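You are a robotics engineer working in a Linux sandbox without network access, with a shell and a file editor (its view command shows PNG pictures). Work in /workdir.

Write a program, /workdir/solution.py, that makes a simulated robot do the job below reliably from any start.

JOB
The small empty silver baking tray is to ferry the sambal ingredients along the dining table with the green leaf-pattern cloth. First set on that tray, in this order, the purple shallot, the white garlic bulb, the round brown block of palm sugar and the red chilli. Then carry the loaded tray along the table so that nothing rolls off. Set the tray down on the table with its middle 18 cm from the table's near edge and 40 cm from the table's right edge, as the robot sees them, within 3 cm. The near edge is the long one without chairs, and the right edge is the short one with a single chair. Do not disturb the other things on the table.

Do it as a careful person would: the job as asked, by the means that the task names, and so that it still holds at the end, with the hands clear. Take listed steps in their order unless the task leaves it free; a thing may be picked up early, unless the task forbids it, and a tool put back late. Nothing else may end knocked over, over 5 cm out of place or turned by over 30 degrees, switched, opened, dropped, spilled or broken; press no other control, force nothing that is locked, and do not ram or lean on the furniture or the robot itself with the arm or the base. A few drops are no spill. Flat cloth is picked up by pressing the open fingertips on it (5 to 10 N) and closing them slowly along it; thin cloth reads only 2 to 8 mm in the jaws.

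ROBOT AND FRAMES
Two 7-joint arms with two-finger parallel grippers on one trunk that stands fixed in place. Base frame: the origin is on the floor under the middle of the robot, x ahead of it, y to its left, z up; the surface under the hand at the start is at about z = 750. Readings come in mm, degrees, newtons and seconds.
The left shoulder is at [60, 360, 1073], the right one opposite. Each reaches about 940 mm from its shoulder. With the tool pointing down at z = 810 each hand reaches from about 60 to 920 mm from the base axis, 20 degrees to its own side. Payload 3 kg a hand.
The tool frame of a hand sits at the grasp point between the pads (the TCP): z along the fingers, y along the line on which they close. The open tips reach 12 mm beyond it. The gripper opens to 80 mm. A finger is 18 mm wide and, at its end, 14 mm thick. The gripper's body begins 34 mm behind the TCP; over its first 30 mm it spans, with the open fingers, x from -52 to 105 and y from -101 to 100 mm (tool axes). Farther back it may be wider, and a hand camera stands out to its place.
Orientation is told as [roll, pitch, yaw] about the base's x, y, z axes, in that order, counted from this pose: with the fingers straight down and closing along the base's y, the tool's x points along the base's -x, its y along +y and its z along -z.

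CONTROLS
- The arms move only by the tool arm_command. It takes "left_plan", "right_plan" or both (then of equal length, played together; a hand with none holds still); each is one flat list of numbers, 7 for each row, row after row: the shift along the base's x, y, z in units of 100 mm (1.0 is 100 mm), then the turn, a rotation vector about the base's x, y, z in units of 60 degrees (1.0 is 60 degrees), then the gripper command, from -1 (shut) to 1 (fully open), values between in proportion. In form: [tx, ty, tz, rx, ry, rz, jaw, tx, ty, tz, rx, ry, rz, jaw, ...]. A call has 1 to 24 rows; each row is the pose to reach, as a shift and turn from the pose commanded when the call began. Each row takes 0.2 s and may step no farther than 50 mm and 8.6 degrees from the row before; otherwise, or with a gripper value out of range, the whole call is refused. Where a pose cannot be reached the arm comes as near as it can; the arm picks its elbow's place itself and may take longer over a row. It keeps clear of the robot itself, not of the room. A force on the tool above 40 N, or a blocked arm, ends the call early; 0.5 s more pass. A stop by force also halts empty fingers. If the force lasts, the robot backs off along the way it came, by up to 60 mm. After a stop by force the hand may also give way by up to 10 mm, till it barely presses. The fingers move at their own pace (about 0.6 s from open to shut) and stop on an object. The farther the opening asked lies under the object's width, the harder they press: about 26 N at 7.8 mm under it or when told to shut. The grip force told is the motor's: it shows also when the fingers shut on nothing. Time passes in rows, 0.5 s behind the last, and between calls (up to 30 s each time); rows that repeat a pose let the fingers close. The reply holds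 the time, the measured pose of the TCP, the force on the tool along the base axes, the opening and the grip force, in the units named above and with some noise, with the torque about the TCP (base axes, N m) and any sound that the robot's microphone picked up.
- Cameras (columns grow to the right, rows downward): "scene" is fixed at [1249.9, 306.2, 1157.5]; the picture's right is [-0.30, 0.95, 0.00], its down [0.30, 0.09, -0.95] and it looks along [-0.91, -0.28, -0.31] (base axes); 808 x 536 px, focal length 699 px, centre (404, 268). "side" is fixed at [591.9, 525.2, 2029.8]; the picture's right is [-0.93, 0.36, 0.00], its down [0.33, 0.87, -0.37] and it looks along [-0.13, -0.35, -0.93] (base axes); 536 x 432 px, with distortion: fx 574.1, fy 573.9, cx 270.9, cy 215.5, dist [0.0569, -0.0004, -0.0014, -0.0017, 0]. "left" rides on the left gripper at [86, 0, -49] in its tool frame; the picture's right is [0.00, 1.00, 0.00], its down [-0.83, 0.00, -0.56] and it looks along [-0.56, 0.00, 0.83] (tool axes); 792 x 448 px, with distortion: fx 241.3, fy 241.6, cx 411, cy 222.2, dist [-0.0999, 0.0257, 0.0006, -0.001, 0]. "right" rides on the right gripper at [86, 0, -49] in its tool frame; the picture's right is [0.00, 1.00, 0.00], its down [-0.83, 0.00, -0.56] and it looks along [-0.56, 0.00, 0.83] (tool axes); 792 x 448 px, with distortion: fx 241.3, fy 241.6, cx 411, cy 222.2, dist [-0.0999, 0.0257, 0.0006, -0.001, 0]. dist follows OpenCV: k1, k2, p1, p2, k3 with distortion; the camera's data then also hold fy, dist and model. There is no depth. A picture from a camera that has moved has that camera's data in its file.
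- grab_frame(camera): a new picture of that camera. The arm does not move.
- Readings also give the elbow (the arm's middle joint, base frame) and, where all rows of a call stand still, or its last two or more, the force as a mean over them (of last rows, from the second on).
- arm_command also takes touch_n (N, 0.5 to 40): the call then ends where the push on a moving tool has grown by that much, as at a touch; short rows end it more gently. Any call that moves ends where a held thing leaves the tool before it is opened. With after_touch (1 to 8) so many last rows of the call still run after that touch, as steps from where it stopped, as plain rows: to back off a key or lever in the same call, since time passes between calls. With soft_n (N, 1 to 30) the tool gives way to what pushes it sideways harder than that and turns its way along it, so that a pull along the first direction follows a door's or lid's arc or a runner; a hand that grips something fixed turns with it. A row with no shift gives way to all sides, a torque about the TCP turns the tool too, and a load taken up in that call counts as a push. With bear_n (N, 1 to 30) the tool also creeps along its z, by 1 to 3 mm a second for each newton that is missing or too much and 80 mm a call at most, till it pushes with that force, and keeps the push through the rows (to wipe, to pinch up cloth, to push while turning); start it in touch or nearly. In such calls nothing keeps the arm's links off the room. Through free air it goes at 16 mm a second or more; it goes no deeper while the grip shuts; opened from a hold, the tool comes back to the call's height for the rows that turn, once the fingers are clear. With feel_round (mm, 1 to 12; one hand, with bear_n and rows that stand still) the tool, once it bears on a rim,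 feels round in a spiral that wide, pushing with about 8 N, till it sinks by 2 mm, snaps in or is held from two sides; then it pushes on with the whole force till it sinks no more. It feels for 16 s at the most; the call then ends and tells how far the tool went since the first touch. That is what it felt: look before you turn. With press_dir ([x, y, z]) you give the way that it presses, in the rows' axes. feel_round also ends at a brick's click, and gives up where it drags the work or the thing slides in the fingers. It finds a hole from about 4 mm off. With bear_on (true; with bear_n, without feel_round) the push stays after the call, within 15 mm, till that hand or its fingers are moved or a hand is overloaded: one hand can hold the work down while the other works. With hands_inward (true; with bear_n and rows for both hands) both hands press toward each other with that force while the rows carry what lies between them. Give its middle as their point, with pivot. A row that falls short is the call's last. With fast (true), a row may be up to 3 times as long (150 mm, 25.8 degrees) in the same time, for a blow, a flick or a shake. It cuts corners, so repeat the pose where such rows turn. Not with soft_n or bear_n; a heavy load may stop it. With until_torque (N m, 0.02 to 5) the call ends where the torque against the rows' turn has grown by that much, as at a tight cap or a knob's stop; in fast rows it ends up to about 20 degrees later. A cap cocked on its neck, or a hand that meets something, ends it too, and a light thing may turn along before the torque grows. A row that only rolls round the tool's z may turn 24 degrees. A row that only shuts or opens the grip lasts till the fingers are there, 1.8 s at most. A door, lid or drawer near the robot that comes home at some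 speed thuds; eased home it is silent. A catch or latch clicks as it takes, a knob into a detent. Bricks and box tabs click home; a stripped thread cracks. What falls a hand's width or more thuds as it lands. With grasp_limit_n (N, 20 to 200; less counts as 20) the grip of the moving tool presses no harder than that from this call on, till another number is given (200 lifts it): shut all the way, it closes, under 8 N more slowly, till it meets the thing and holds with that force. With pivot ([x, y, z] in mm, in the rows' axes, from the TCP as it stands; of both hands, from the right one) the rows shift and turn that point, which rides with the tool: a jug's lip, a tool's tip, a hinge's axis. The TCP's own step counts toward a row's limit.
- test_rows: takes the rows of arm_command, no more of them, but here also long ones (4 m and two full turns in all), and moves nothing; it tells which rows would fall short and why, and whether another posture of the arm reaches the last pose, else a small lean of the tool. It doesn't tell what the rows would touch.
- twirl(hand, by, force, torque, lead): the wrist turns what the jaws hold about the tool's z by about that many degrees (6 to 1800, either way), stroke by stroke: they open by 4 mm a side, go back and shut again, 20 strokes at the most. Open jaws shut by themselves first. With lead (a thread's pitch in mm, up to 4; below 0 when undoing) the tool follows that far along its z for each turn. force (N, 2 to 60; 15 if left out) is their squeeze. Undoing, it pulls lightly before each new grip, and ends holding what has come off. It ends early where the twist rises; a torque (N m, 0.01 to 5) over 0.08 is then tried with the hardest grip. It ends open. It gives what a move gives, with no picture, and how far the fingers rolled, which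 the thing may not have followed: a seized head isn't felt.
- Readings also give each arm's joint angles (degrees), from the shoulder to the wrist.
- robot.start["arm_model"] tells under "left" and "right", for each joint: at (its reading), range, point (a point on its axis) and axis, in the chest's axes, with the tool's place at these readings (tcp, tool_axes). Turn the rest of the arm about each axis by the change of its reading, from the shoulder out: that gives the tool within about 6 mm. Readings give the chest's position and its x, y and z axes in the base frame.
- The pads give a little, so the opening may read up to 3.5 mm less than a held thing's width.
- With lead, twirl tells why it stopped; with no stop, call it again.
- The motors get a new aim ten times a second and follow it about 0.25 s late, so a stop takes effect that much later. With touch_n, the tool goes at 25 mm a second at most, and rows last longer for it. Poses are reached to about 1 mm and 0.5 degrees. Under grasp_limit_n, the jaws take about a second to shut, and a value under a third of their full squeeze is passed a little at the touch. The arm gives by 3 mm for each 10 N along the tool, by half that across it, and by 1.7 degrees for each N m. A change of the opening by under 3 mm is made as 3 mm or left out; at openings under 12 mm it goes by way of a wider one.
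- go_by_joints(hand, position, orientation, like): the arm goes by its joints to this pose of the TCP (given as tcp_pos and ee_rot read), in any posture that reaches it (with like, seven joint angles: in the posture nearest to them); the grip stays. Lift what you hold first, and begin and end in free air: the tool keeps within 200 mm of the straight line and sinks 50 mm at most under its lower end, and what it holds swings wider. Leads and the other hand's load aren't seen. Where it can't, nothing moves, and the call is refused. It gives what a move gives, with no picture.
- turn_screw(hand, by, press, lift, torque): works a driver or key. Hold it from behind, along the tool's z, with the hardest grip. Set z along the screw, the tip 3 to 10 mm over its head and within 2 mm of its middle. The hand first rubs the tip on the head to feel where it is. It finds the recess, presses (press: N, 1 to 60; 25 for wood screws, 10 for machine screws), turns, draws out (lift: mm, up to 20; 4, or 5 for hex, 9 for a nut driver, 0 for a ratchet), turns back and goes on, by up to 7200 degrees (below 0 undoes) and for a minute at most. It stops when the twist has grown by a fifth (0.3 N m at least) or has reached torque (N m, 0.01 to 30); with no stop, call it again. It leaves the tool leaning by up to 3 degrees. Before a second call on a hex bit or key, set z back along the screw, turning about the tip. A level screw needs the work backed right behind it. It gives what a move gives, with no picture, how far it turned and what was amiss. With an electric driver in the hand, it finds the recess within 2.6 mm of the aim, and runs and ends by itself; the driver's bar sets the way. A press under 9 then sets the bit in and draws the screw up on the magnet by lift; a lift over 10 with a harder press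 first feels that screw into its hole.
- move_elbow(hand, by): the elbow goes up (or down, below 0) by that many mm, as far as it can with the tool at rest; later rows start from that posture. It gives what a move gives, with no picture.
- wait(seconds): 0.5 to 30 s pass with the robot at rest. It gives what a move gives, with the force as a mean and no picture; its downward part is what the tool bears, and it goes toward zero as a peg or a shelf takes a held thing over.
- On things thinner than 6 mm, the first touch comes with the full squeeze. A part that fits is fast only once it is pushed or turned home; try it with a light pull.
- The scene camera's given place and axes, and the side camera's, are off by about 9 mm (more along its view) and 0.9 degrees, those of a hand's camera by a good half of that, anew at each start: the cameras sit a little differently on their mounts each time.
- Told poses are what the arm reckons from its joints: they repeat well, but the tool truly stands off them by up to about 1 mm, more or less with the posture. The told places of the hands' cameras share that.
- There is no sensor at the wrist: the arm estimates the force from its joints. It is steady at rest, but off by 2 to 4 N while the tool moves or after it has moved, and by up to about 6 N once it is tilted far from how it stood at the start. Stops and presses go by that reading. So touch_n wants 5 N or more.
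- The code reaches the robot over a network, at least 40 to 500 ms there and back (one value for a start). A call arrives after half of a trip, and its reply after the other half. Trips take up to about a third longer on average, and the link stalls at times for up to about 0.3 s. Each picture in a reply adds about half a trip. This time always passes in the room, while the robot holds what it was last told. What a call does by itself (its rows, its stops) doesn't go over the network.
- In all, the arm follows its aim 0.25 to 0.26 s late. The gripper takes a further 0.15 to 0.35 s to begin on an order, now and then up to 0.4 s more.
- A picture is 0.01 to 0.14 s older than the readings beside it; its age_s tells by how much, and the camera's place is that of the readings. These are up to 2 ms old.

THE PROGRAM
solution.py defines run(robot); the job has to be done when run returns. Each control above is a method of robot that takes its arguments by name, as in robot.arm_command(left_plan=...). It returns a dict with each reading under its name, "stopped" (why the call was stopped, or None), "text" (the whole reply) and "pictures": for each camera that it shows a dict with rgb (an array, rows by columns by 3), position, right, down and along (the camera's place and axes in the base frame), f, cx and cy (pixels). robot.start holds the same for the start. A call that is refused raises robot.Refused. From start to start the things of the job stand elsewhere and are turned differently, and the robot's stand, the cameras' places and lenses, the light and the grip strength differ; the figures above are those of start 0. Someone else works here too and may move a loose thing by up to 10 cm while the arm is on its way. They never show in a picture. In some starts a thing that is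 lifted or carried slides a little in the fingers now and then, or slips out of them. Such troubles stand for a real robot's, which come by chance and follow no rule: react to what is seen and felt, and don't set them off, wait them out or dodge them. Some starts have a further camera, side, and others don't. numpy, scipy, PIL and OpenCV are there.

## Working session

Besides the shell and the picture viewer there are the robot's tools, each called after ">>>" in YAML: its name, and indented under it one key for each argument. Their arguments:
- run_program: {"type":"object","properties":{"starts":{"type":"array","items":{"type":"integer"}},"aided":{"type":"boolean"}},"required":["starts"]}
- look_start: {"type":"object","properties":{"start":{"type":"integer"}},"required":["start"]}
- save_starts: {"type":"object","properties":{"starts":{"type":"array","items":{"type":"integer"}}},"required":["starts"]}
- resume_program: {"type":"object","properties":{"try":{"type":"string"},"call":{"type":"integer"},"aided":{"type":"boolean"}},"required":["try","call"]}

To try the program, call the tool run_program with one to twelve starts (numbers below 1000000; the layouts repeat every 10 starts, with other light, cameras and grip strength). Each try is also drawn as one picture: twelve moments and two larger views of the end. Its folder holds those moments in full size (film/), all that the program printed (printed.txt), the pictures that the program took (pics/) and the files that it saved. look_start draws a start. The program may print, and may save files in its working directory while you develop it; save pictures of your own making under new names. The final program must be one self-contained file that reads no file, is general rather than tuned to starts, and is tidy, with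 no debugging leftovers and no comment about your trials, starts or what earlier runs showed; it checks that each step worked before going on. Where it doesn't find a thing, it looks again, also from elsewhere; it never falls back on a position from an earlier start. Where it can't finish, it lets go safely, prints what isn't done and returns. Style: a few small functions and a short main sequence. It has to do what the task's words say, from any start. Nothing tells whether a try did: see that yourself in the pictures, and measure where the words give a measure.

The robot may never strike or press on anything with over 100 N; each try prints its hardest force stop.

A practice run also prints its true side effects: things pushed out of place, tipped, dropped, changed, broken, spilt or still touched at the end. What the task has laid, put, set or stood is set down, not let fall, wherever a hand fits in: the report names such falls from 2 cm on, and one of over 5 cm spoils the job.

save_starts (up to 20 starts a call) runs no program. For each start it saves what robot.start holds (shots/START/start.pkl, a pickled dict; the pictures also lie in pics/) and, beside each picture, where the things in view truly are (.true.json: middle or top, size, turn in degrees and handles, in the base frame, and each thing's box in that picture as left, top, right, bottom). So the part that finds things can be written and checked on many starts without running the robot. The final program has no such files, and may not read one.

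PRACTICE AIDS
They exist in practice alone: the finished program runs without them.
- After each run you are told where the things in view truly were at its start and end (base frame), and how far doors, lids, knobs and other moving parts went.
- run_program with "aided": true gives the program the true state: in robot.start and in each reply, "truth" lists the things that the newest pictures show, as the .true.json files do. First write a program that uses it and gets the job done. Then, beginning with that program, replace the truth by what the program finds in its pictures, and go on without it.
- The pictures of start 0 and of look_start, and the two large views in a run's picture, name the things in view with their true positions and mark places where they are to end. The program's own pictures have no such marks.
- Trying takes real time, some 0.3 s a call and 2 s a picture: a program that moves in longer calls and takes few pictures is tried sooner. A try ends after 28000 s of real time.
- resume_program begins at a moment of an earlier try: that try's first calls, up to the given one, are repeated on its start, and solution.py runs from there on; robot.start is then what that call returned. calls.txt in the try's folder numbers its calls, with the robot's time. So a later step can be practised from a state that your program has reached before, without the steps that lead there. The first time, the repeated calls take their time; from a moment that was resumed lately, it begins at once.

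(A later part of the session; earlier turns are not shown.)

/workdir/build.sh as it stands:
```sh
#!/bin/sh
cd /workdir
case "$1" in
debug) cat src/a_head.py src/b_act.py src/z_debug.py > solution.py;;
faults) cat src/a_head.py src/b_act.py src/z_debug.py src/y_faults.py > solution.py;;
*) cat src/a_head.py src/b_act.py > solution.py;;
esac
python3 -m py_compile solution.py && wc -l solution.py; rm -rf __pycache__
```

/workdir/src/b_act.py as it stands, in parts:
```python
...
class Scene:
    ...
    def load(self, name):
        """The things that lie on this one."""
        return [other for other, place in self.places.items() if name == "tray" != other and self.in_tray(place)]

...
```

>>> run_program:
  starts: [60,61,62,63,64,65,66,67,68,69]

```text
start 60: the program ran to its end; ended at 222 s after 133 calls; force stops 0; side effects: none; picture: runs/014_start60/film.png
truly, at the start (base frame, mm): shallot middle [540.0, -33.0, 770.0], turned -61.0 degrees; cake tin top [493.0, 358.0, 754.0], turned -90.0 degrees; garlic bulb middle [655.0, -44.0, 774.0], turned 148.0 degrees; palm sugar block middle [573.0, 110.0, 772.0], turned 137.0 degrees; chilli middle [478.0, -249.0, 758.0], turned 11.0 degrees; cake tin middle [493.0, 358.0, 761.0], turned -90.0 degrees; dining table top [850.0, 72.0, 750.0], turned -90.0 degrees; tiffin lid middle [800.0, -290.0, 833.0], turned -90.0 degrees; tiffin tin middle [800.0, -290.0, 780.0], turned -90.0 degrees; table spoon middle [780.0, 250.0, 752.0], turned -30.0 degrees; tea spoon middle [745.0, 410.0, 756.0], turned -65.0 degrees; nasi lemak packet middle [801.0, 79.0, 773.0]; melamine plate middle [800.0, 80.0, 761.0], turned -90.0 degrees; tiffin tin middle [800.0, -435.0, 780.0], turned -90.0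 degrees; sugar bowl middle [900.0, 260.0, 771.0], turned -90.0 degrees; coffee cup middle [856.0, 440.0, 789.0], turned 180.0 degrees
truly, at the end (base frame, mm): shallot middle [654.0, -225.0, 774.0], turned -86.0 degrees; cake tin top [605.0, -228.0, 754.0], turned -90.0 degrees; garlic bulb middle [564.0, -216.0, 778.0], turned 147.0 degrees; palm sugar block middle [606.0, -260.0, 776.0], turned 100.0 degrees; chilli middle [620.0, -175.0, 762.0], turned 5.0 degrees; cake tin middle [605.0, -228.0, 761.0], turned -90.0 degrees; dining table top [850.0, 72.0, 750.0], turned -90.0 degrees

start 61: the program ran to its end; ended at 203 s after 134 calls; force stops 0; side effects: none; picture: runs/014_start61/film.png
truly, at the start (base frame, mm): shallot middle [601.0, 106.0, 770.0], turned -159.0 degrees; cake tin top [471.0, 142.0, 754.0], turned -90.0 degrees; garlic bulb middle [500.0, -170.0, 774.0], turned -32.0 degrees; palm sugar block middle [603.0, -18.0, 772.0], turned -17.0 degrees; chilli middle [435.0, -85.0, 758.0], turned 17.0 degrees; cake tin middle [471.0, 142.0, 761.0], turned -90.0 degrees; dining table top [800.0, 72.0, 750.0], turned -90.0 degrees; table spoon middle [730.0, 250.0, 752.0], turned -30.0 degrees; nasi lemak packet middle [751.0, 79.0, 773.0]; melamine plate middle [750.0, 80.0, 761.0], turned -90.0 degrees; tea spoon middle [695.0, 410.0, 756.0], turned -65.0 degrees; tiffin lid middle [750.0, -290.0, 833.0], turned -90.0 degrees; tiffin tin middle [750.0, -290.0, 780.0], turned -90.0 degrees; sugar bowl middle [850.0, 260.0, 771.0], turned -90.0 degrees; tiffin tin middle [750.0, -435.0, 780.0], turned -90.0 degrees; coffee cup middle [806.0, 440.0, 789.0], turned 180.0 degrees
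truly, at the end (base frame, mm): shallot middle [608.0, -221.0, 774.0], turned -175.0 degrees; cake tin top [557.0, -227.0, 754.0], turned -90.0 degrees; garlic bulb middle [516.0, -215.0, 778.0], turned -47.0 degrees; palm sugar block middle [561.0, -259.0, 776.0], turned -22.0 degrees; chilli middle [569.0, -172.0, 762.0], turned 7.0 degrees; cake tin middle [557.0, -227.0, 761.0], turned -90.0 degrees; dining table top [800.0, 72.0, 750.0], turned -90.0 degrees

start 62: the program ran to its end; ended at 257 s after 134 calls; force stops 0; side effects: none; picture: runs/014_start62/film.png
truly, at the start (base frame, mm): shallot middle [525.0, 3.0, 770.0], turned -77.0 degrees; cake tin top [578.0, 142.0, 754.0], turned -90.0 degrees; garlic bulb middle [589.0, -8.0, 774.0], turned -180.0 degrees; palm sugar block middle [828.0, -133.0, 772.0], turned 153.0 degrees; chilli middle [665.0, -220.0, 758.0], turned 70.0 degrees; cake tin middle [578.0, 142.0, 761.0], turned -90.0 degrees; dining table top [900.0, 72.0, 750.0], turned -90.0 degrees; table spoon middle [830.0, 250.0, 752.0], turned -30.0 degrees; nasi lemak packet middle [851.0, 79.0, 773.0]; melamine plate middle [850.0, 80.0, 761.0], turned -90.0 degrees; tea spoon middle [795.0, 410.0, 756.0], turned -65.0 degrees; tiffin lid middle [850.0, -290.0, 833.0], turned -90.0 degrees; sugar bowl middle [950.0, 260.0, 771.0], turned -90.0 degrees; tiffin tin middle [850.0, -290.0, 780.0], turned -90.0 degrees; coffee cup middle [906.0, 440.0, 789.0], turned 180.0 degrees; tiffin tin middle [850.0, -435.0, 780.0], turned -90.0 degrees
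truly, at the end (base frame, mm): shallot middle [705.0, -225.0, 774.0], turned -32.0 degrees; cake tin top [656.0, -229.0, 754.0], turned -90.0 degrees; garlic bulb middle [611.0, -218.0, 778.0], turned -150.0 degrees; palm sugar block middle [658.0, -260.0, 776.0], turned 173.0 degrees; chilli middle [662.0, -175.0, 762.0], turned 8.0 degrees; cake tin middle [656.0, -229.0, 761.0], turned -90.0 degrees; dining table top [900.0, 72.0, 750.0], turned -90.0 degrees

start 63: the program ran to its end; ended at 238 s after 133 calls; force stops 0; side effects: none; picture: runs/014_start63/film.png
truly, at the start (base frame, mm): shallot middle [589.0, -102.0, 770.0], turned 59.0 degrees; cake tin top [537.0, 120.0, 754.0], turned -90.0 degrees; garlic bulb middle [467.0, -197.0, 774.0], turned 79.0 degrees; palm sugar block middle [681.0, -106.0, 772.0], turned -106.0 degrees; chilli middle [603.0, -205.0, 758.0], turned 152.0 degrees; cake tin middle [537.0, 120.0, 761.0], turned -90.0 degrees; dining table top [850.0, 72.0, 750.0], turned -90.0 degrees; tiffin lid middle [800.0, -290.0, 833.0], turned -90.0 degrees; nasi lemak packet middle [801.0, 79.0, 773.0]; tiffin tin middle [800.0, -435.0, 780.0], turned -90.0 degrees; table spoon middle [780.0, 250.0, 752.0], turned -30.0 degrees; melamine plate middle [800.0, 80.0, 761.0], turned -90.0 degrees; tiffin tin middle [800.0, -290.0, 780.0], turned -90.0 degrees; sugar bowl middle [900.0, 260.0, 771.0], turned -90.0 degrees; tea spoon middle [745.0, 410.0, 756.0], turned -65.0 degrees; sauce dish middle [910.0, -10.0, 761.0], turned -90.0 degrees
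truly, at the end (base frame, mm): shallot middle [659.0, -222.0, 774.0], turned 32.0 degrees; cake tin top [608.0, -228.0, 754.0], turned -90.0 degrees; garlic bulb middle [565.0, -216.0, 778.0], turned 68.0 degrees; palm sugar block middle [612.0, -260.0, 776.0], turned -106.0 degrees; chilli middle [600.0, -177.0, 762.0], turned -172.0 degrees; cake tin middle [608.0, -228.0, 761.0], turned -90.0 degrees; dining table top [850.0, 72.0, 750.0], turned -90.0 degrees

start 64: the program ran to its end; ended at 242 s after 136 calls; force stops 0; side effects: none; picture: runs/014_start64/film.png
truly, at the start (base frame, mm): shallot middle [521.0, -78.0, 770.0], turned 93.0 degrees; cake tin top [504.0, 293.0, 754.0], turned -90.0 degrees; garlic bulb middle [600.0, -312.0, 774.0], turned 120.0 degrees; palm sugar block middle [520.0, -178.0, 772.0], turned 67.0 degrees; chilli middle [635.0, -88.0, 758.0], turned 50.0 degrees; cake tin middle [504.0, 293.0, 761.0], turned -90.0 degrees; dining table top [850.0, 23.0, 750.0], turned -90.0 degrees; tiffin lid middle [800.0, -340.0, 833.0], turned -90.0 degrees; tiffin tin middle [800.0, -340.0, 780.0], turned -90.0 degrees; tiffin tin middle [800.0, -485.0, 780.0], turned -90.0 degrees
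truly, at the end (base frame, mm): shallot middle [657.0, -272.0, 774.0], turned 79.0 degrees; cake tin top [608.0, -276.0, 754.0], turned -90.0 degrees; garlic bulb middle [567.0, -264.0, 778.0], turned 118.0 degrees; palm sugar block middle [613.0, -308.0, 776.0], turned 67.0 degrees; chilli middle [616.0, -222.0, 762.0], turned 8.0 degrees; cake tin middle [608.0, -276.0, 761.0], turned -90.0 degrees; dining table top [850.0, 23.0, 750.0], turned -90.0 degrees

start 65: the program ran to its end; ended at 244 s after 136 calls; force stops 0; side effects: none; picture: runs/014_start65/film.png
truly, at the start (base frame, mm): shallot middle [572.0, 29.0, 770.0], turned -78.0 degrees; cake tin top [489.0, 323.0, 754.0], turned -90.0 degrees; garlic bulb middle [513.0, -338.0, 774.0], turned -138.0 degrees; palm sugar block middle [600.0, 151.0, 772.0], turned -163.0 degrees; chilli middle [654.0, -25.0, 758.0], turned -83.0 degrees; cake tin middle [489.0, 323.0, 761.0], turned -90.0 degrees; dining table top [850.0, 22.0, 750.0], turned -90.0 degrees; tea spoon middle [745.0, 360.0, 756.0], turned -65.0 degrees; table spoon middle [780.0, 200.0, 752.0], turned -30.0 degrees; tea spoon middle [745.0, 470.0, 756.0], turned -65.0 degrees; coffee cup middle [856.0, 390.0, 789.0], turned 180.0 degrees; tiffin lid middle [800.0, -340.0, 833.0], turned -90.0 degrees; sugar bowl middle [900.0, 210.0, 771.0], turned -90.0 degrees; coffee tray middle [820.0, 480.0, 761.0], turned -90.0 degrees; tiffin tin middle [800.0, -340.0, 780.0], turned -90.0 degrees; coffee cup middle [856.0, 490.0, 789.0], turned 180.0 degrees
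truly, at the end (base frame, mm): shallot middle [656.0, -272.0, 774.0], turned -96.0 degrees; cake tin top [605.0, -276.0, 754.0], turned -90.0 degrees; garlic bulb middle [564.0, -262.0, 778.0], turned -141.0 degrees; palm sugar block middle [608.0, -309.0, 776.0], turned -138.0 degrees; chilli middle [613.0, -221.0, 762.0], turned 8.0 degrees; cake tin middle [605.0, -276.0, 761.0], turned -90.0 degrees; dining table top [850.0, 22.0, 750.0], turned -90.0 degrees

start 66: the program ran to its end; ended at 229 s after 132 calls; force stops 0; side effects: none; picture: runs/014_start66/film.png
truly, at the start (base frame, mm): shallot middle [629.0, 135.0, 770.0], turned 171.0 degrees; cake tin top [497.0, 178.0, 754.0], turned -90.0 degrees; garlic bulb middle [617.0, 1.0, 774.0], turned 101.0 degrees; palm sugar block middle [611.0, -218.0, 772.0], turned -44.0 degrees; chilli middle [766.0, -129.0, 758.0], turned 150.0 degrees; cake tin middle [497.0, 178.0, 761.0], turned -90.0 degrees; dining table top [850.0, 73.0, 750.0], turned -90.0 degrees; table spoon middle [780.0, 250.0, 752.0], turned -30.0 degrees; tea spoon middle [745.0, 410.0, 756.0], turned -65.0 degrees; nasi lemak packet middle [801.0, 79.0, 773.0]; melamine plate middle [800.0, 80.0, 761.0], turned -90.0 degrees; sugar bowl middle [900.0, 260.0, 771.0], turned -90.0 degrees; tiffin lid middle [800.0, -290.0, 833.0], turned -90.0 degrees; coffee cup middle [856.0, 440.0, 789.0], turned 180.0 degrees; tea spoon middle [745.0, 520.0, 756.0], turned -65.0 degrees; tiffin tin middle [800.0, -290.0, 780.0], turned -90.0 degrees
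truly, at the end (base frame, mm): shallot middle [658.0, -224.0, 774.0], turned 156.0 degrees; cake tin top [606.0, -229.0, 754.0], turned -90.0 degrees; garlic bulb middle [564.0, -217.0, 778.0], turned 101.0 degrees; palm sugar block middle [612.0, -261.0, 776.0], turned -39.0 degrees; chilli middle [600.0, -178.0, 762.0], turned -173.0 degrees; cake tin middle [606.0, -229.0, 761.0], turned -90.0 degrees; dining table top [850.0, 73.0, 750.0], turned -90.0 degrees

start 67: the program ran to its end; ended at 354 s after 186 calls; force stops 0; side effects: none; picture: runs/014_start67/film.png
truly, at the start (base frame, mm): shallot middle [484.0, 204.0, 770.0], turned -137.0 degrees; cake tin top [512.0, 343.0, 754.0], turned -90.0 degrees; garlic bulb middle [573.0, -202.0, 774.0], turned 96.0 degrees; palm sugar block middle [476.0, 31.0, 772.0], turned -108.0 degrees; chilli middle [730.0, -109.0, 758.0], turned -137.0 degrees; cake tin middle [512.0, 343.0, 761.0], turned -90.0 degrees; dining table top [800.0, 73.0, 750.0], turned -90.0 degrees; tiffin lid middle [750.0, -290.0, 833.0], turned -90.0 degrees; tiffin tin middle [750.0, -290.0, 780.0], turned -90.0 degrees; tiffin tin middle [750.0, -435.0, 780.0], turned -90.0 degrees; table spoon middle [730.0, 250.0, 752.0], turned -30.0 degrees; nasi lemak packet middle [751.0, 79.0, 773.0]; melamine plate middle [750.0, 80.0, 761.0], turned -90.0 degrees; sauce dish middle [870.0, -120.0, 761.0], turned -90.0 degrees; tea spoon middle [695.0, 410.0, 756.0], turned -65.0 degrees; granite pestle middle [983.0, -201.0, 772.0], turned -16.0 degrees
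truly, at the end (base frame, mm): shallot middle [605.0, -221.0, 774.0], turned 178.0 degrees; cake tin top [557.0, -228.0, 754.0], turned -91.0 degrees; garlic bulb middle [512.0, -215.0, 778.0], turned 70.0 degrees; palm sugar block middle [560.0, -259.0, 776.0], turned -108.0 degrees; chilli middle [559.0, -176.0, 762.0], turned -172.0 degrees; cake tin middle [557.0, -228.0, 761.0], turned -91.0 degrees; dining table top [800.0, 73.0, 750.0], turned -90.0 degrees

start 68: the program ran to its end; ended at 230 s after 133 calls; force stops 0; side effects: none; picture: runs/014_start68/film.png
truly, at the start (base frame, mm): shallot middle [440.0, -167.0, 770.0], turned -11.0 degrees; cake tin top [509.0, 172.0, 754.0], turned -90.0 degrees; garlic bulb middle [505.0, -168.0, 774.0], turned 9.0 degrees; palm sugar block middle [623.0, -83.0, 772.0], turned 177.0 degrees; chilli middle [497.0, -303.0, 758.0], turned 91.0 degrees; cake tin middle [509.0, 172.0, 761.0], turned -90.0 degrees; dining table top [800.0, 73.0, 750.0], turned -90.0 degrees; tiffin lid middle [750.0, -290.0, 833.0], turned -90.0 degrees; tiffin tin middle [750.0, -290.0, 780.0], turned -90.0 degrees; tiffin tin middle [750.0, -435.0, 780.0], turned -90.0 degrees; nasi lemak packet middle [751.0, 79.0, 773.0]; melamine plate middle [750.0, 80.0, 761.0], turned -90.0 degrees; table spoon middle [730.0, 250.0, 752.0], turned -30.0 degrees
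truly, at the end (base frame, mm): shallot middle [608.0, -222.0, 774.0], turned -25.0 degrees; cake tin top [558.0, -227.0, 754.0], turned -90.0 degrees; garlic bulb middle [516.0, -214.0, 778.0], turned 9.0 degrees; palm sugar block middle [562.0, -258.0, 776.0], turned 145.0 degrees; chilli middle [567.0, -171.0, 762.0], turned 8.0 degrees; cake tin middle [558.0, -227.0, 761.0], turned -90.0 degrees; dining table top [800.0, 73.0, 750.0], turned -90.0 degrees

start 69: the program ran to its end; ended at 249 s after 133 calls; force stops 0; side effects: none; picture: runs/014_start69/film.png
truly, at the start (base frame, mm): shallot middle [524.0, 160.0, 770.0], turned -67.0 degrees; cake tin top [451.0, 341.0, 754.0], turned -90.0 degrees; garlic bulb middle [533.0, -37.0, 774.0], turned -41.0 degrees; palm sugar block middle [538.0, 56.0, 772.0], turned 125.0 degrees; chilli middle [634.0, -173.0, 758.0], turned -104.0 degrees; cake tin middle [451.0, 341.0, 761.0], turned -90.0 degrees; dining table top [800.0, 123.0, 750.0], turned -90.0 degrees; tiffin lid middle [750.0, -240.0, 833.0], turned -90.0 degrees; tiffin tin middle [750.0, -240.0, 780.0], turned -90.0 degrees; table spoon middle [730.0, 300.0, 752.0], turned -30.0 degrees; tea spoon middle [695.0, 460.0, 756.0], turned -65.0 degrees; tiffin tin middle [750.0, -385.0, 780.0], turned -90.0 degrees; coffee cup middle [806.0, 490.0, 789.0], turned 180.0 degrees; sugar bowl middle [850.0, 310.0, 771.0], turned -90.0 degrees; tea spoon middle [695.0, 570.0, 756.0], turned -65.0 degrees; nasi lemak packet middle [751.0, 129.0, 773.0]
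truly, at the end (base frame, mm): shallot middle [610.0, -171.0, 774.0], turned -89.0 degrees; cake tin top [560.0, -176.0, 754.0], turned -89.0 degrees; garlic bulb middle [516.0, -165.0, 778.0], turned -53.0 degrees; palm sugar block middle [564.0, -208.0, 776.0], turned 113.0 degrees; chilli middle [564.0, -123.0, 762.0], turned 7.0 degrees; cake tin middle [560.0, -176.0, 761.0], turned -89.0 degrees; dining table top [800.0, 123.0, 750.0], turned -90.0 degrees
```

```bash
cd /workdir && python3 dev/odd.py 014 | cut -c1-220; echo; awk -F'[][]' '$2>=120' runs/014_start67/log.txt | cut -c1-200
```

```text
== runs/014_start60 
   [191]    lower left 4.5 touch [[-1.3, 0.1, -3.2], [1.3, -0.3, -1.3]]
   minq {'tray': 0.45, 'shallot': 0.7, 'garlic': 0.38, 'palm sugar': 0.43, 'chilli': 0.56}
== runs/014_start61 
   minq {'tray': 0.57, 'shallot': 0.63, 'garlic': 0.57, 'palm sugar': 0.41, 'chilli': 0.51}
== runs/014_start62 
   [97] PLAN palm sugar 14.7 (('right',), ((0, 0, 28.8),), -8, 0) [ 829.3 -133.8  776.8    0.    -8.   -30. ] [581.6 109.3 780.8   0.   -8.    0.3] destinations 0.2s
   [221]    lower left 9.4 touch [[-2.4, -2.1, -1.8], [-0.7, 0.4, 1.7]]
   minq {'tray': 0.59, 'shallot': 0.71, 'garlic': 0.61, 'palm sugar': 0.51, 'chilli': 0.51}
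== runs/014_start63 
   minq {'tray': 0.6, 'shallot': 0.71, 'garlic': 0.54, 'palm sugar': 0.5, 'chilli': 0.56}
== runs/014_start64 
   minq {'tray': 0.54, 'shallot': 0.7, 'garlic': 0.4, 'palm sugar': 0.47, 'chilli': 0.53}
== runs/014_start65 
   [176] TEST left hand would fall short: row 5 (row 5: the arm would meet the other arm; short by 83.0 mm and 0.0 degrees; another posture of the arm reaches the last pose)
   [194] STOP stopped in row 1 (left hand): the arm was blocked (forearm on the other arm); the commanded pose is now the measured one ['left_ft_force: [0.4, 1.2, -0.5]', 'left_finger_force: 0.
   [195] STOP stopped in row 1 (right hand): the arm was blocked (forearm on the other arm); the commanded pose is now the measured one ['left_ft_force: [-5.3, -1.5, 0.4]', 'left_mean force: [0
   minq {'tray': 0.49, 'shallot': 0.61, 'garlic': 0.4, 'palm sugar': 0.47, 'chilli': 0.55}
== runs/014_start66 
   minq {'tray': 0.5, 'shallot': 0.71, 'garlic': 0.48, 'palm sugar': 0.47, 'chilli': 0.55}
== runs/014_start67 
   [127] PLAN chilli 20.8 (('right',), ((0, 0, 14.5),), 0, 180) [737.9 -99.1 764.3   0.    0.   37.1] [ 488.2 -150.   764.3    0.     0.     7.1] halfway 5.7s
   [132]   locate chilli #24+1 True [ 730.4 -108.   749.8  214.1] q [0.65] err  MOVED
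   [134]   locate chilli #25+1 True [738.8 -99.8 749.8 215.5] q [0.63] err  MOVED
   [175]   locate chilli #29+1 True [ 535.4  -93.7  749.8 -144.9] q [0.61] err  MOVED
   [249] STOP stopped in row 11 (right hand): the held thing left the tool; the commanded pose is now the measured one ['left_ft_force: [0.0, -1.0, -2.5]', 'left_finger_force: 27.0', 'right_ft_
   [258]    lower left 7.4 touch [[0.7, -0.4, -2.2]]
   [258] BRING tray False
   minq {'tray': 0.5, 'shallot': 0.61, 'garlic': 0.4, 'palm sugar': 0.46, 'chilli': 0.45}
== runs/014_start68 
   minq {'tray': 0.52, 'shallot': 0.6, 'garlic': 0.56, 'palm sugar': 0.47, 'chilli': 0.51}
== runs/014_start69 
   [109]    lower left 7.3 touch [[1.2, -0.9, 0.2]]
   [112] PLAN chilli 23.1 (('left',), ((0, 0, 15.3),), -8, 0) [ 635.3 -165.5  767.1    0.    -8.   -64.1] [452.9 393.1 771.1   0.   -8.    0.1] destinations 6.0s
   [211]    lower left 5.0 touch [[0.0, -2.6, -2.2], [-0.2, -0.5, 1.3]]
   minq {'tray': 0.52, 'shallot': 0.76, 'garlic': 0.32, 'palm sugar': 0.43, 'chilli': 0.4}

[127] PLAN chilli 20.8 (('right',), ((0, 0, 14.5),), 0, 180) [737.9 -99.1 764.3   0.    0.   37.1] [ 488.2 -150.   764.3    0.     0.     7.1] halfway 5.7s
[132]   locate chilli #24+1 True [ 730.4 -108.   749.8  214.1] q [0.65] err  MOVED
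[134]   locate chilli #25+1 True [738.8 -99.8 749.8 215.5] q [0.63] err  MOVED
[136]   locate chilli #26+1 True [ 731.8 -106.7  749.8  214. ] q [0.62] err  
[142]    lower right -1.6 touch [[-0.1, -0.9, -0.3]]
[144]      . right [732.4, -106.3, 765.4] [0.3, -0.2, 33.6] open 11.9 F [-0.1, -0.4, -0.7] grip 15.7 
[146] TAKE chilli True
[146]      . right [528.3, -100.4, 790.0] [-0.2, 0.0, 34.1] open 11.9 F [1.5, 0.6, 0.6] grip 15.5 
[149]      . right [528.6, -99.9, 765.2] [-0.1, -0.1, 34.1] open 11.9 F [0.0, -1.8, 1.5] grip 16.2 touch
[152]    lower right 0.9 touch [[0.0, -1.8, 1.5]]
[152] BRING chilli True
[156]   locate chilli #27+1 True [ 529.  -100.8  749.8 -146.8] q [0.69] err  
[167] PLAN chilli 4.7 (('left',), ((0, 0, 14.5),), 0, 180) [ 529.  -100.8  764.3    0.     0.    33.2] [512.7 395.3 768.3   0.    0.    0.9] destinations 5.6s
[173]   locate chilli #28+1 True [ 528.4 -101.3  749.8 -147. ] q [0.67] err  
[175]   locate chilli #29+1 True [ 535.4  -93.7  749.8 -144.9] q [0.61] err  MOVED
[177]   locate chilli #30+1 True [ 526.7 -102.   749.8 -146.9] q [0.66] err  
[184]    lower left -1.7 touch [[0.7, 0.1, 1.2]]
[184]      . left [526.0, -102.2, 766.0] [-0.2, 0.1, 33.4] open 11.6 F [1.2, -0.4, -0.3] grip 15.1 
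[186] TAKE chilli True
[186]      . left [513.3, 395.7, 822.7] [0.2, 0.1, 0.9] open 11.6 F [0.6, -1.0, 2.0] grip 14.4 
[192]   locate tray #31+1 True [511.5 344.6 749.8  90.4] q [0.76] err  
[192]      . left [513.2, 395.2, 775.9] [0.2, 0.1, 0.9] open 11.6 F [-0.4, 0.6, 1.7] grip 15.1 
[198]      . left [513.7, 396.1, 769.7] [0.2, 0.1, 0.9] open 11.6 F [0.6, 1.8, 0.7] grip 15.1 touch
[200]    lower left 1.4 touch [[0.6, 1.8, 0.7]]
[200] BRING chilli True
[203]   locate chilli #32+1 True [ 520.8  396.5  753.8 -180.6] q [0.77] err  
[225]   locate tray #33+12 True [514.  343.6 749.8  90.2] q [0.5, 0.22, 0.18, 0.5] err  
[225]   locate shallot #33+12 True [562.7 349.4 753.8  15.4] q [0.61] err  
[225]   locate garlic #33+12 True [467.3 356.6 753.8   0.3] q [0.65] err  
[225]   locate palm sugar #33+12 True [516.4 314.4 753.8   0.4] q [0.55] err  
[225]   locate chilli #33+12 True [ 525.3  397.2  753.8 -178.5] q [0.54] err  
[225] PLAN tray 4.6 (('left', 'right'), ((98, -48, 18.0), (-98, 48, 18.0)), 0, -90) [561.6 441.8 767.8   0.    0.    0.2 466.4 245.4 767.8   0.    0.    0.2] [ 605.9 -129.6  767.8    0.     0.     0.2
[238]   locate tray #45+2 True [513.1 343.7 749.8  89.8] q [0.65] err  
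[246]    lower left -1.5 touch [[-0.9, 0.0, 0.9], [-0.3, -0.2, 0.9]]
[248]      . left [560.6, 441.9, 768.9] [-0.1, 0.4, -0.2] open 3.8 F [0.1, -1.4, -0.6] grip 26.9 
[248]      . right [465.2, 246.1, 769.3] [0.2, 0.0, -0.2] open 3.8 F [0.8, 1.9, -0.4] grip 27.1 
[249] TAKE tray True
[249] STOP stopped in row 11 (right hand): the held thing left the tool; the commanded pose is now the measured one ['left_ft_force: [0.0, -1.0, -2.5]', 'left_finger_force: 27.0', 'right_ft_force: [1.
[249]      . left [571.3, 310.2, 798.7] [-0.1, 0.3, -0.3] open 4.3 F [0.0, -1.0, -2.5] grip 27.0 touch
[249]      . right [475.6, 113.3, 798.0] [0.2, 0.0, -0.3] open 0.0 F [1.3, -0.8, -0.6] grip 21.4 touch
[252]      . left [571.4, 310.2, 775.2] [-0.2, 0.4, -0.4] open 3.7 F [0.4, 0.4, -1.0] grip 27.2 touch
[256]      . left [571.4, 310.4, 775.2] [-0.2, 0.4, -0.4] open 3.7 F [0.7, -0.4, -2.2] grip 27.3 touch
[258]    lower left 7.4 touch [[0.7, -0.4, -2.2]]
[258] BRING tray False
[286]   locate tray #47+12 True [524.8 213.8 749.8  89.6] q [0.51, 0.21, 0.19, 0.51] err  
[286]   locate shallot #47+12 True [573.1 219.8 753.8  14.8] q [0.62] err  
[286]   locate garlic #47+12 True [477.5 226.7 753.8  -0.3] q [0.63] err  
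[286]   locate palm sugar #47+12 True [526.6 183.  753.8  -0.2] q [0.55] err  
[286]   locate chilli #47+12 True [ 535.7  267.6  753.8 -178.7] q [0.54] err  
[286] PLAN tray 4.1 (('left', 'right'), ((98, -48, 18.0), (-98, 48, 18.0)), 0, -90) [573.5 311.4 767.8   0.    0.   -0.4 476.1 116.1 767.8   0.    0.   -0.4] [ 606.9 -130.1  767.8    0.     0.    -0.4
[297]   locate tray #59+2 True [523.4 213.5 749.8  89.3] q [0.64] err  
[304]    lower left -1.3 touch [[-0.1, -1.3, -0.1], [2.9, -1.1, 0.8]]
[305]      . left [572.7, 310.5, 769.6] [0.0, -0.3, -0.6] open 3.8 F [0.9, 0.4, 1.1] grip 27.1 
[305]      . right [474.5, 115.7, 769.4] [0.1, 0.2, -0.6] open 3.8 F [1.5, -2.3, 1.6] grip 27.0 
[307] TAKE tray True
[307]      . left [600.7, -35.6, 797.8] [-0.2, 0.1, -0.7] open 3.8 F [0.8, -0.2, -1.2] grip 27.1 
[307]      . right [502.2, -230.6, 797.7] [0.2, -0.1, -0.7] open 3.8 F [1.8, -0.2, -2.3] grip 27.3 
[312]      . left [606.7, -130.2, 797.1] [-0.2, -0.1, -0.8] open 3.8 F [1.2, -0.8, -1.0] grip 27.1 
[312]      . right [508.3, -324.9, 798.4] [0.1, -0.1, -0.6] open 3.8 F [0.7, 2.6, -2.6] grip 26.6 
[314]      . left [607.4, -130.0, 771.2] [-0.1, -0.2, -0.8] open 3.8 F [2.3, -2.4, -0.4] grip 27.3 touch
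[314]      . right [509.0, -325.0, 772.2] [0.2, -0.1, -0.7] open 3.8 F [0.0, 1.3, -0.8] grip 26.5 touch
[318]    lower left 3.4 touch [[2.3, -2.4, -0.4], [0.0, 1.3, -0.8]]
[318] BRING tray True
[322]   locate tray #61+2 True [ 557.7 -227.1  749.8   89.5] q [0.78] err  
[345]   locate tray #63+12 True [ 557.3 -227.8  749.8   88.9] q [0.6] err  
[345]   locate shallot #63+12 True [ 606.  -220.6  753.8   14.1] q [0.68] err  
[345]   locate garlic #63+12 True [ 512.7 -214.6  753.8   -1. ] q [0.77] err  
[345]   locate palm sugar #63+12 True [ 561.1 -259.9  753.8   -0.9] q [0.46, 0.13, 0.13, 0.46] err  
[345]   locate chilli #63+12 True [ 569.8 -174.3  753.8 -179.1] q [0.59] err  
[354] END table [ 378.2 -627.8  749.8    0. ] goal [ 558.2 -227.8  749.8]
```

View /workdir/runs/014_start67/film.png

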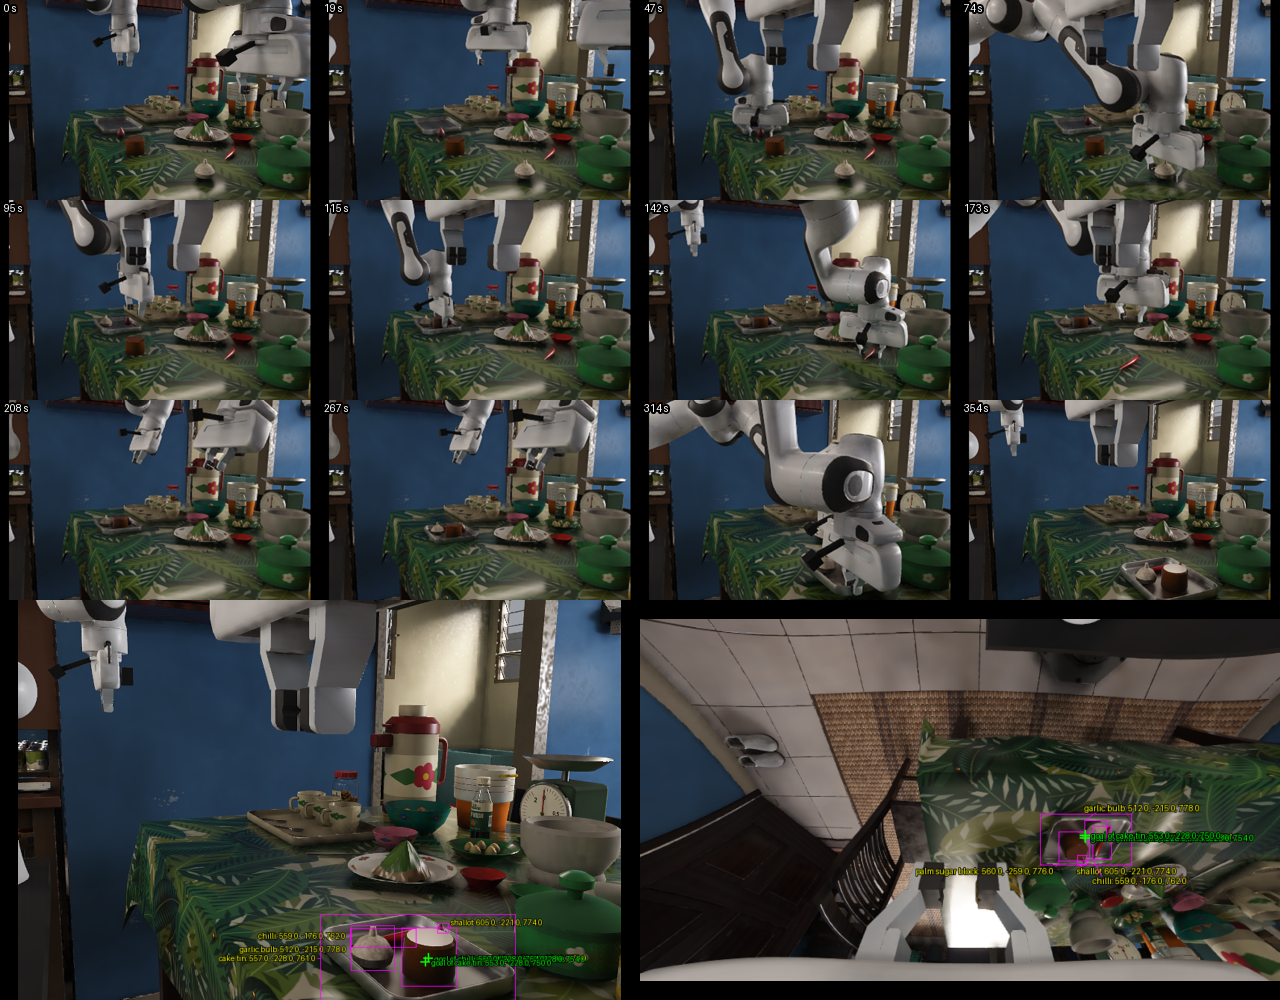

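```bash
cd /workdir && awk -F'[][]' '$2>=170' runs/014_start65/log.txt | cut -c1-420; sed -n '88,125p' runs/014_start65/calls.txt | tr '\n' ';'; ls runs/014_start65/film
```

```text
[176]   locate tray #28+12 True [490.4 322.3 751.4  90.4] q [0.59] err  
[176]   locate shallot #28+12 True [539.8 328.6 755.4  15.4] q [0.61] err  
[176]   locate garlic #28+12 True [449.3 336.8 755.4  15.5] q [0.67] err  
[176]   locate palm sugar #28+12 True [492.6 291.5 755.4 -14.7] q [0.57] err  
[176]   locate chilli #28+12 True [487.1 376.  755.4   0.6] q [0.55] err  
[176] TEST left hand would fall short: row 5 (row 5: the arm would meet the other arm; short by 83.0 mm and 0.0 degrees; another posture of the arm reaches the last pose)
[176] PLAN tray 11.8 (('left', 'right'), ((98, 48, 18.8), (-98, -48, 18.8)), -8, -90) [441.8 420.  770.2   0.   -8.    0.4 539.  224.6 770.2   0.   -8.    0.4] [ 560.1 -178.8  770.2    0.    -8.     0.4  657.3 -374.1  770.2    0.    -8.     0.4] destinations 0.1s
[187]   locate tray #40+2 True [488.7 323.2 751.4  90.1] q [0.76] err  
[194]    lower left -3.1 touch [[-0.5, 0.5, 0.7], [-1.3, 0.7, 1.3]]
[194] STOP stopped in row 1 (left hand): the arm was blocked (forearm on the other arm); the commanded pose is now the measured one ['left_ft_force: [0.4, 1.2, -0.5]', 'left_finger_force: 0.1', 'right_ft_force: [-1.0, 0.9, 1.3]', 'right_finger_force: 0.0']
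[195] STOP stopped in row 1 (right hand): the arm was blocked (forearm on the other arm); the commanded pose is now the measured one ['left_ft_force: [-5.3, -1.5, 0.4]', 'left_mean force: [0.95, -0.01, -0.57]', 'left_finger_force: 40.7', 'right_ft_force: [4.7, 3.3, 2.5]', 'right_mean force: [-1.47, 2.14, 1.33]', 'right_finger_force: 41.0']
[195]      . left [440.9, 420.7, 767.8] [0.0, -8.1, -1.1] open 3.9 F [-5.3, -1.5, 0.4] grip 40.7 touch
[195]      . right [546.5, 221.3, 767.9] [0.5, -8.4, -1.5] open 3.9 F [4.7, 3.3, 2.5] grip 41.0 touch
[196] TAKE tray True
[196]      . left [508.9, 79.0, 800.4] [0.0, -7.9, -0.1] open 3.7 F [-1.7, -2.4, -0.9] grip 41.0 
[196]      . right [608.4, -118.4, 799.8] [-0.1, -8.6, -0.2] open 3.7 F [1.6, 4.2, -1.6] grip 40.8 
[202]      . left [560.6, -177.6, 798.8] [0.0, -8.0, 0.3] open 3.7 F [-3.1, -0.5, -1.7] grip 40.5 
[202]      . right [656.7, -374.3, 800.8] [0.2, -7.7, 0.1] open 3.7 F [3.4, 3.6, -0.7] grip 40.9 
[206]      . left [561.0, -178.1, 771.3] [0.0, -7.8, 0.3] open 3.7 F [-1.3, -0.3, -0.1] grip 41.2 touch
[206]      . right [657.5, -374.7, 771.9] [0.2, -7.0, -0.1] open 3.7 F [1.2, 2.4, 1.4] grip 40.9 touch
[210]    lower left 1.1 touch [[-1.3, -0.3, -0.1], [1.2, 2.4, 1.4]]
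[210] BRING tray True
[213]   locate tray #42+2 True [ 604.  -275.9  751.4   89.5] q [0.74] err  
[233]   locate tray #44+12 True [ 603.8 -275.7  751.4   89.3] q [0.59] err  
[233]   locate shallot #44+12 True [ 655.3 -271.   755.4   14.3] q [0.69] err  
[233]   locate garlic #44+12 True [ 563.8 -260.9  755.4   14.4] q [0.88] err  
[233]   locate palm sugar #44+12 True [ 607.8 -309.4  755.4  -16. ] q [0.47, 0.19, 0.14, 0.47] err  
[233]   locate chilli #44+12 True [ 604.8 -221.2  755.4   -0.9] q [0.55] err  
[244] END table [ 432.2 -678.   751.4    0.5] goal [ 608.7 -276.4  751.4]
88 163.4 s grab_frame;89 166.0 s arm_command;90 166.2 s grab_frame;91 166.5 s grab_frame;92 169.2 s arm_command;93 169.4 s grab_frame;94 169.7 s grab_frame;95 171.7 s arm_command;96 171.9 s grab_frame;97 172.2 s grab_frame;98 175.6 s arm_command;99 175.7 s grab_frame;100 176.1 s grab_frame;101 180.6 s test_rows;102 180.8 s test_rows;103 186.7 s arm_command;104 186.9 s grab_frame;105 187.2 s grab_frame;106 189.4 s arm_command;107 193.9 s arm_command;108 194.8 s arm_command;109 196.0 s arm_command;110 201.5 s arm_command;111 205.6 s arm_command;112 209.8 s arm_command;113 211.3 s arm_command;114 213.2 s arm_command;115 213.5 s grab_frame;116 213.8 s grab_frame;117 215.3 s arm_command;118 218.0 s arm_command;119 218.2 s grab_frame;120 218.5 s grab_frame;121 220.6 s arm_command;122 220.8 s grab_frame;123 221.1 s grab_frame;124 223.8 s arm_command;125 224.0 s grab_frame;00_0s.png
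01_32s.png
02_43s.png
03_61s.png
04_77s.png
05_98s.png
06_112s.png
07_138s.png
08_160s.png
09_194s.png
10_218s.png
11_244s.png
```

View /workdir/runs/014_start65/film.png

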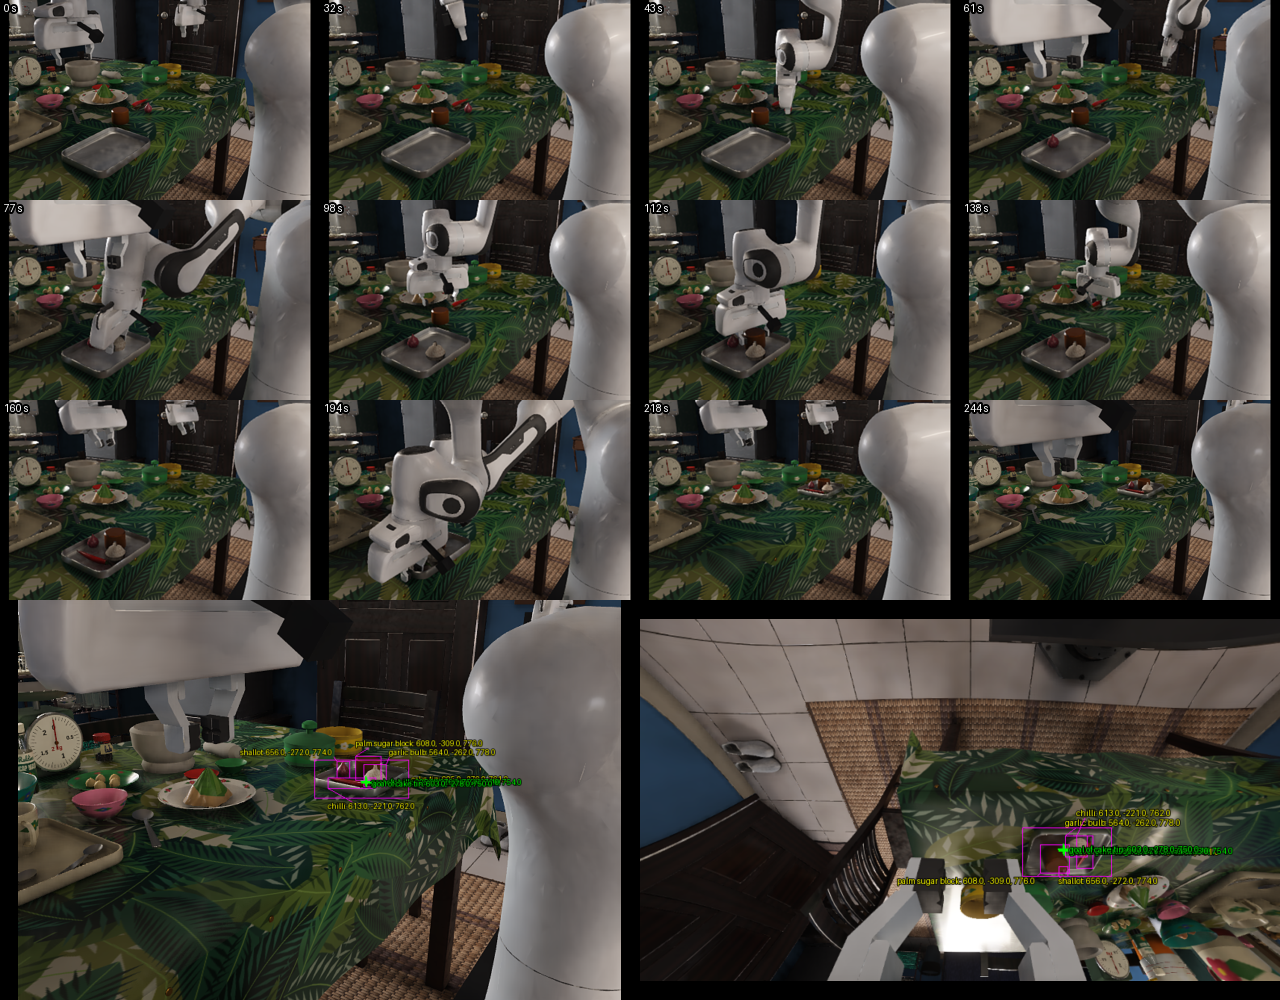

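```bash
cd /workdir && cat > solution.py <<'EOF'
import pickle
import numpy as np
def run(robot):
    print(robot.start["text"])
    for c in ("scene", "side", "left", "right"):
        try: robot.grab_frame(camera=c)
        except robot.Refused as e: print(c, e)
    pickle.dump({k: v for k, v in robot.start.items() if k != "pictures"}, open("start.pkl", "wb"))
EOF
python3 - <<'EOF'
import pickle, glob
s=pickle.load(open('/workdir/shots/5/start.pkl','rb'))
import pprint; pprint.pprint(s['arm_model'], width=170, compact=True)
print([k for k in s])
EOF
```

```text
{'left': {'at': [11.86, 5.01, 5.2, 122.52, -0.56, 52.51, 17.43],
          'axis': [[0.0, 0.0, -1.0], [0.2056, 0.9786, 0.0], [-0.0855, 0.018, -0.9962], [0.2931, 0.9561, -0.0079], [-0.757, 0.2371, 0.6089], [0.2988, 0.9543, -0.0002],
                   [0.0004, 0.0, 1.0]],
          'point': [[60.0, 360.0, 0.0], [60.0, 360.0, 0.0], [87.0, 354.3, 314.8], [165.6, 330.2, 307.6], [504.4, 224.9, 139.2], [504.4, 224.9, 139.2],
                    [588.4, 198.6, 32.2]],
          'range': [[-164.0, 164.0], [-99.0, 99.0], [-164.0, 164.0], [6.0, 174.0], [-164.0, 164.0], [-33.0, 179.0], [-209.0, 119.0]],
          'slides': [False, False, False, False, False, False, False],
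          'tcp': [588.4, 198.6, -67.8],
          'tool_axes': [[-1.0, -0.0008, 0.0004], [-0.0008, 1.0, 0.0], [-0.0004, 0.0, -1.0]]},
 'right': {'at': [5.14, -13.78, 4.67, 137.15, 1.51, 56.37, 8.79],
           'axis': [[0.0, 0.0, 1.0], [-0.0896, 0.996, 0.0], [-0.2372, -0.0214, 0.9712], [-0.1682, 0.9856, -0.0194], [0.8246, 0.1299, -0.5506], [-0.1539, 0.9881, 0.0026],
                    [0.0035, 0.0031, -1.0]],
           'point': [[60.0, -360.0, 0.0], [60.0, -360.0, 0.0], [-15.0, -366.7, 306.9], [64.0, -352.9, 326.5], [425.2, -294.1, 183.9], [425.2, -294.1, 183.9],
                     [512.5, -280.2, 77.3]],
           'range': [[-164.0, 164.0], [-99.0, 99.0], [-164.0, 164.0], [6.0, 174.0], [-164.0, 164.0], [-33.0, 179.0], [-209.0, 119.0]],
           'slides': [False, False, False, False, False, False, False],
           'tcp': [512.9, -279.9, -22.7],
           'tool_axes': [[-1.0, -0.001, -0.0035], [-0.001, 1.0, 0.0031], [0.0035, 0.0031, -1.0]]}}
['stopped', 'text', 'time_s', 'left_tcp_pos', 'left_ee_rot', 'left_ft_force', 'left_ft_torque', 'left_opening', 'left_finger_force', 'left_joint angles', 'left_elbow', 'right_tcp_pos', 'right_ee_rot', 'right_ft_force', 'right_ft_torque', 'right_opening', 'right_finger_force', 'right_joint angles', 'right_elbow', 'chest position', 'chest axes', 'pictures', 'arm_model']
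```

>>> resume_program:
  try: "runs/014_start65"
  call: 107

```text
start 65: the program ran to its end; ended at 195 s after 4 calls; force stops 0; side effects: cake tin is still touched; picture: runs/015_start65/film.png
truly, at the start (base frame, mm): shallot middle [572.0, 29.0, 770.0], turned -78.0 degrees; cake tin top [489.0, 323.0, 754.0], turned -90.0 degrees; garlic bulb middle [513.0, -338.0, 774.0], turned -138.0 degrees; palm sugar block middle [600.0, 151.0, 772.0], turned -163.0 degrees; chilli middle [654.0, -25.0, 758.0], turned -83.0 degrees; cake tin middle [489.0, 323.0, 761.0], turned -90.0 degrees; dining table top [850.0, 22.0, 750.0], turned -90.0 degrees; tea spoon middle [745.0, 360.0, 756.0], turned -65.0 degrees; table spoon middle [780.0, 200.0, 752.0], turned -30.0 degrees; tea spoon middle [745.0, 470.0, 756.0], turned -65.0 degrees; coffee cup middle [856.0, 390.0, 789.0], turned 180.0 degrees; tiffin lid middle [800.0, -340.0, 833.0], turned -90.0 degrees; sugar bowl middle [900.0, 210.0, 771.0], turned -90.0 degrees; coffee tray middle [820.0, 480.0, 761.0], turned -90.0 degrees; tiffin tin middle [800.0, -340.0, 780.0], turned -90.0 degrees; coffee cup middle [856.0, 490.0, 789.0], turned 180.0 degrees
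truly, at the end (base frame, mm): shallot middle [537.0, 331.0, 774.0], turned -94.0 degrees; cake tin top [487.0, 326.0, 754.0], turned -90.0 degrees; garlic bulb middle [447.0, 340.0, 778.0], turned -142.0 degrees; palm sugar block middle [491.0, 293.0, 776.0], turned -138.0 degrees; chilli middle [497.0, 382.0, 762.0], turned 8.0 degrees; cake tin middle [487.0, 326.0, 761.0], turned -90.0 degrees; table spoon middle [780.0, 200.0, 752.0], turned -30.0 degrees; tea spoon middle [745.0, 360.0, 756.0], turned -65.0 degrees; tea spoon middle [745.0, 470.0, 756.0], turned -65.0 degrees; melamine plate middle [800.0, 30.0, 761.0], turned -90.0 degrees; nasi lemak packet middle [801.0, 29.0, 773.0]; sugar bowl middle [900.0, 210.0, 771.0], turned -90.0 degrees; coffee cup middle [856.0, 390.0, 789.0], turned 180.0 degrees; coffee tray middle [820.0, 480.0, 761.0], turned -90.0 degrees; coffee cup middle [856.0, 490.0, 789.0], turned 180.0 degrees
time_s: 193.9
left_tcp_pos: [440.7, 421.9, 767.3]
left_ee_rot: [-0.1, -8.0, 0.4]
left_ft_force: [-0.5, 0.5, 0.7]
left_ft_torque: [-0.19, 0.09, -0.07]
left_opening: 23.3
left_finger_force: 0.1
left_joint angles: [-15.6, 19.9, 9.6, 159.2, 18.5, -7.2, -24.9]
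left_elbow: [240.9, 395.9, 1343.2]
right_tcp_pos: [543.1, 220.0, 767.6]
right_ee_rot: [0.1, -8.0, -0.2]
right_ft_force: [-1.3, 0.7, 1.3]
right_ft_torque: [-0.14, -0.13, -0.01]
right_opening: 24.3
right_finger_force: 0.0
right_joint angles: [66.3, 60.9, -20.6, 74.3, 16.7, 43.0, 45.0]
right_elbow: [213.1, -84.1, 1159.2]
left joints allow a turn about the tool's z of: [260.0, 0.0]
right joints allow a turn about the tool's z of: [0.0, -280.0]
the left forearm leant on something, up to 29 N
chest position: [0.0, -0.3, 1073.0]
chest axes: [[1.0, 0.0, 0.0], [0.0, 1.0, 0.0002], [0.0, -0.0002, 1.0]]
stopped in row 19 (left hand): the force on the tool changed by as much as was asked; the commanded pose now lies on the row's line, as far along as the tool got
```

```bash
cd /workdir && ./build.sh >/dev/null; ls runs/015_start65 runs/015_start65/pics; python3 - <<'EOF'
import pickle
s=pickle.load(open('/workdir/runs/015_start65/start.pkl','rb'))
for k,v in s.items():
    if k not in ('text','arm_model'): print(k, v)
import cv2, glob, numpy as np
fs=sorted(glob.glob('/workdir/runs/015_start65/pics/00[1-9]*.png')); print(fs)
ims=[cv2.imread(f) for f in fs]; W=max(i.shape[1] for i in ims); H=max(i.shape[0] for i in ims)
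ims=[np.pad(i,((0,H-i.shape[0]),(0,W-i.shape[1]),(0,0))) for i in ims]
while len(ims)%2: ims.append(ims[0]*0)
cv2.imwrite('/workdir/dev/m1.png', np.vstack([np.hstack(ims[i:i+2]) for i in range(0,len(ims),2)]))
EOF
```

```text
runs/015_start65:
calls.txt
film
film.png
pics
printed.txt
solution.py
start.pkl

runs/015_start65/pics:
132_scene.json
132_scene.png
133_side.json
133_side.png
134_left.json
134_left.png
135_right.json
135_right.png
stopped stopped in row 19 (left hand): the force on the tool changed by as much as was asked; the commanded pose now lies on the row's line, as far along as the tool got
time_s 193.9
left_tcp_pos [440.7, 421.9, 767.3]
left_ee_rot [-0.1, -8.0, 0.4]
left_ft_force [-0.5, 0.5, 0.7]
left_ft_torque [-0.19, 0.09, -0.07]
left_opening 23.3
left_finger_force 0.1
left_joint angles [-15.6, 19.9, 9.6, 159.2, 18.5, -7.2, -24.9]
left_elbow [240.9, 395.9, 1343.2]
right_tcp_pos [543.1, 220.0, 767.6]
right_ee_rot [0.1, -8.0, -0.2]
right_ft_force [-1.3, 0.7, 1.3]
right_ft_torque [-0.14, -0.13, -0.01]
right_opening 24.3
right_finger_force 0.0
right_joint angles [66.3, 60.9, -20.6, 74.3, 16.7, 43.0, 45.0]
right_elbow [213.1, -84.1, 1159.2]
left joints allow a turn about the tool's z of [260.0, 0.0]
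right joints allow a turn about the tool's z of [0.0, -280.0]
the left forearm leant on something, up to 29 N 
chest position [0.0, -0.3, 1073.0]
chest axes [[1.0, 0.0, 0.0], [0.0, 1.0, 0.0002], [0.0, -0.0002, 1.0]]
stopped in row 19 (left hand) the force on the tool changed by as much as was asked; the commanded pose now lies on the row's line, as far along as the tool got
[]Traceback (most recent call last):
  File "<stdin>", line 7, in <module>
ValueError: max() iterable argument is empty
```

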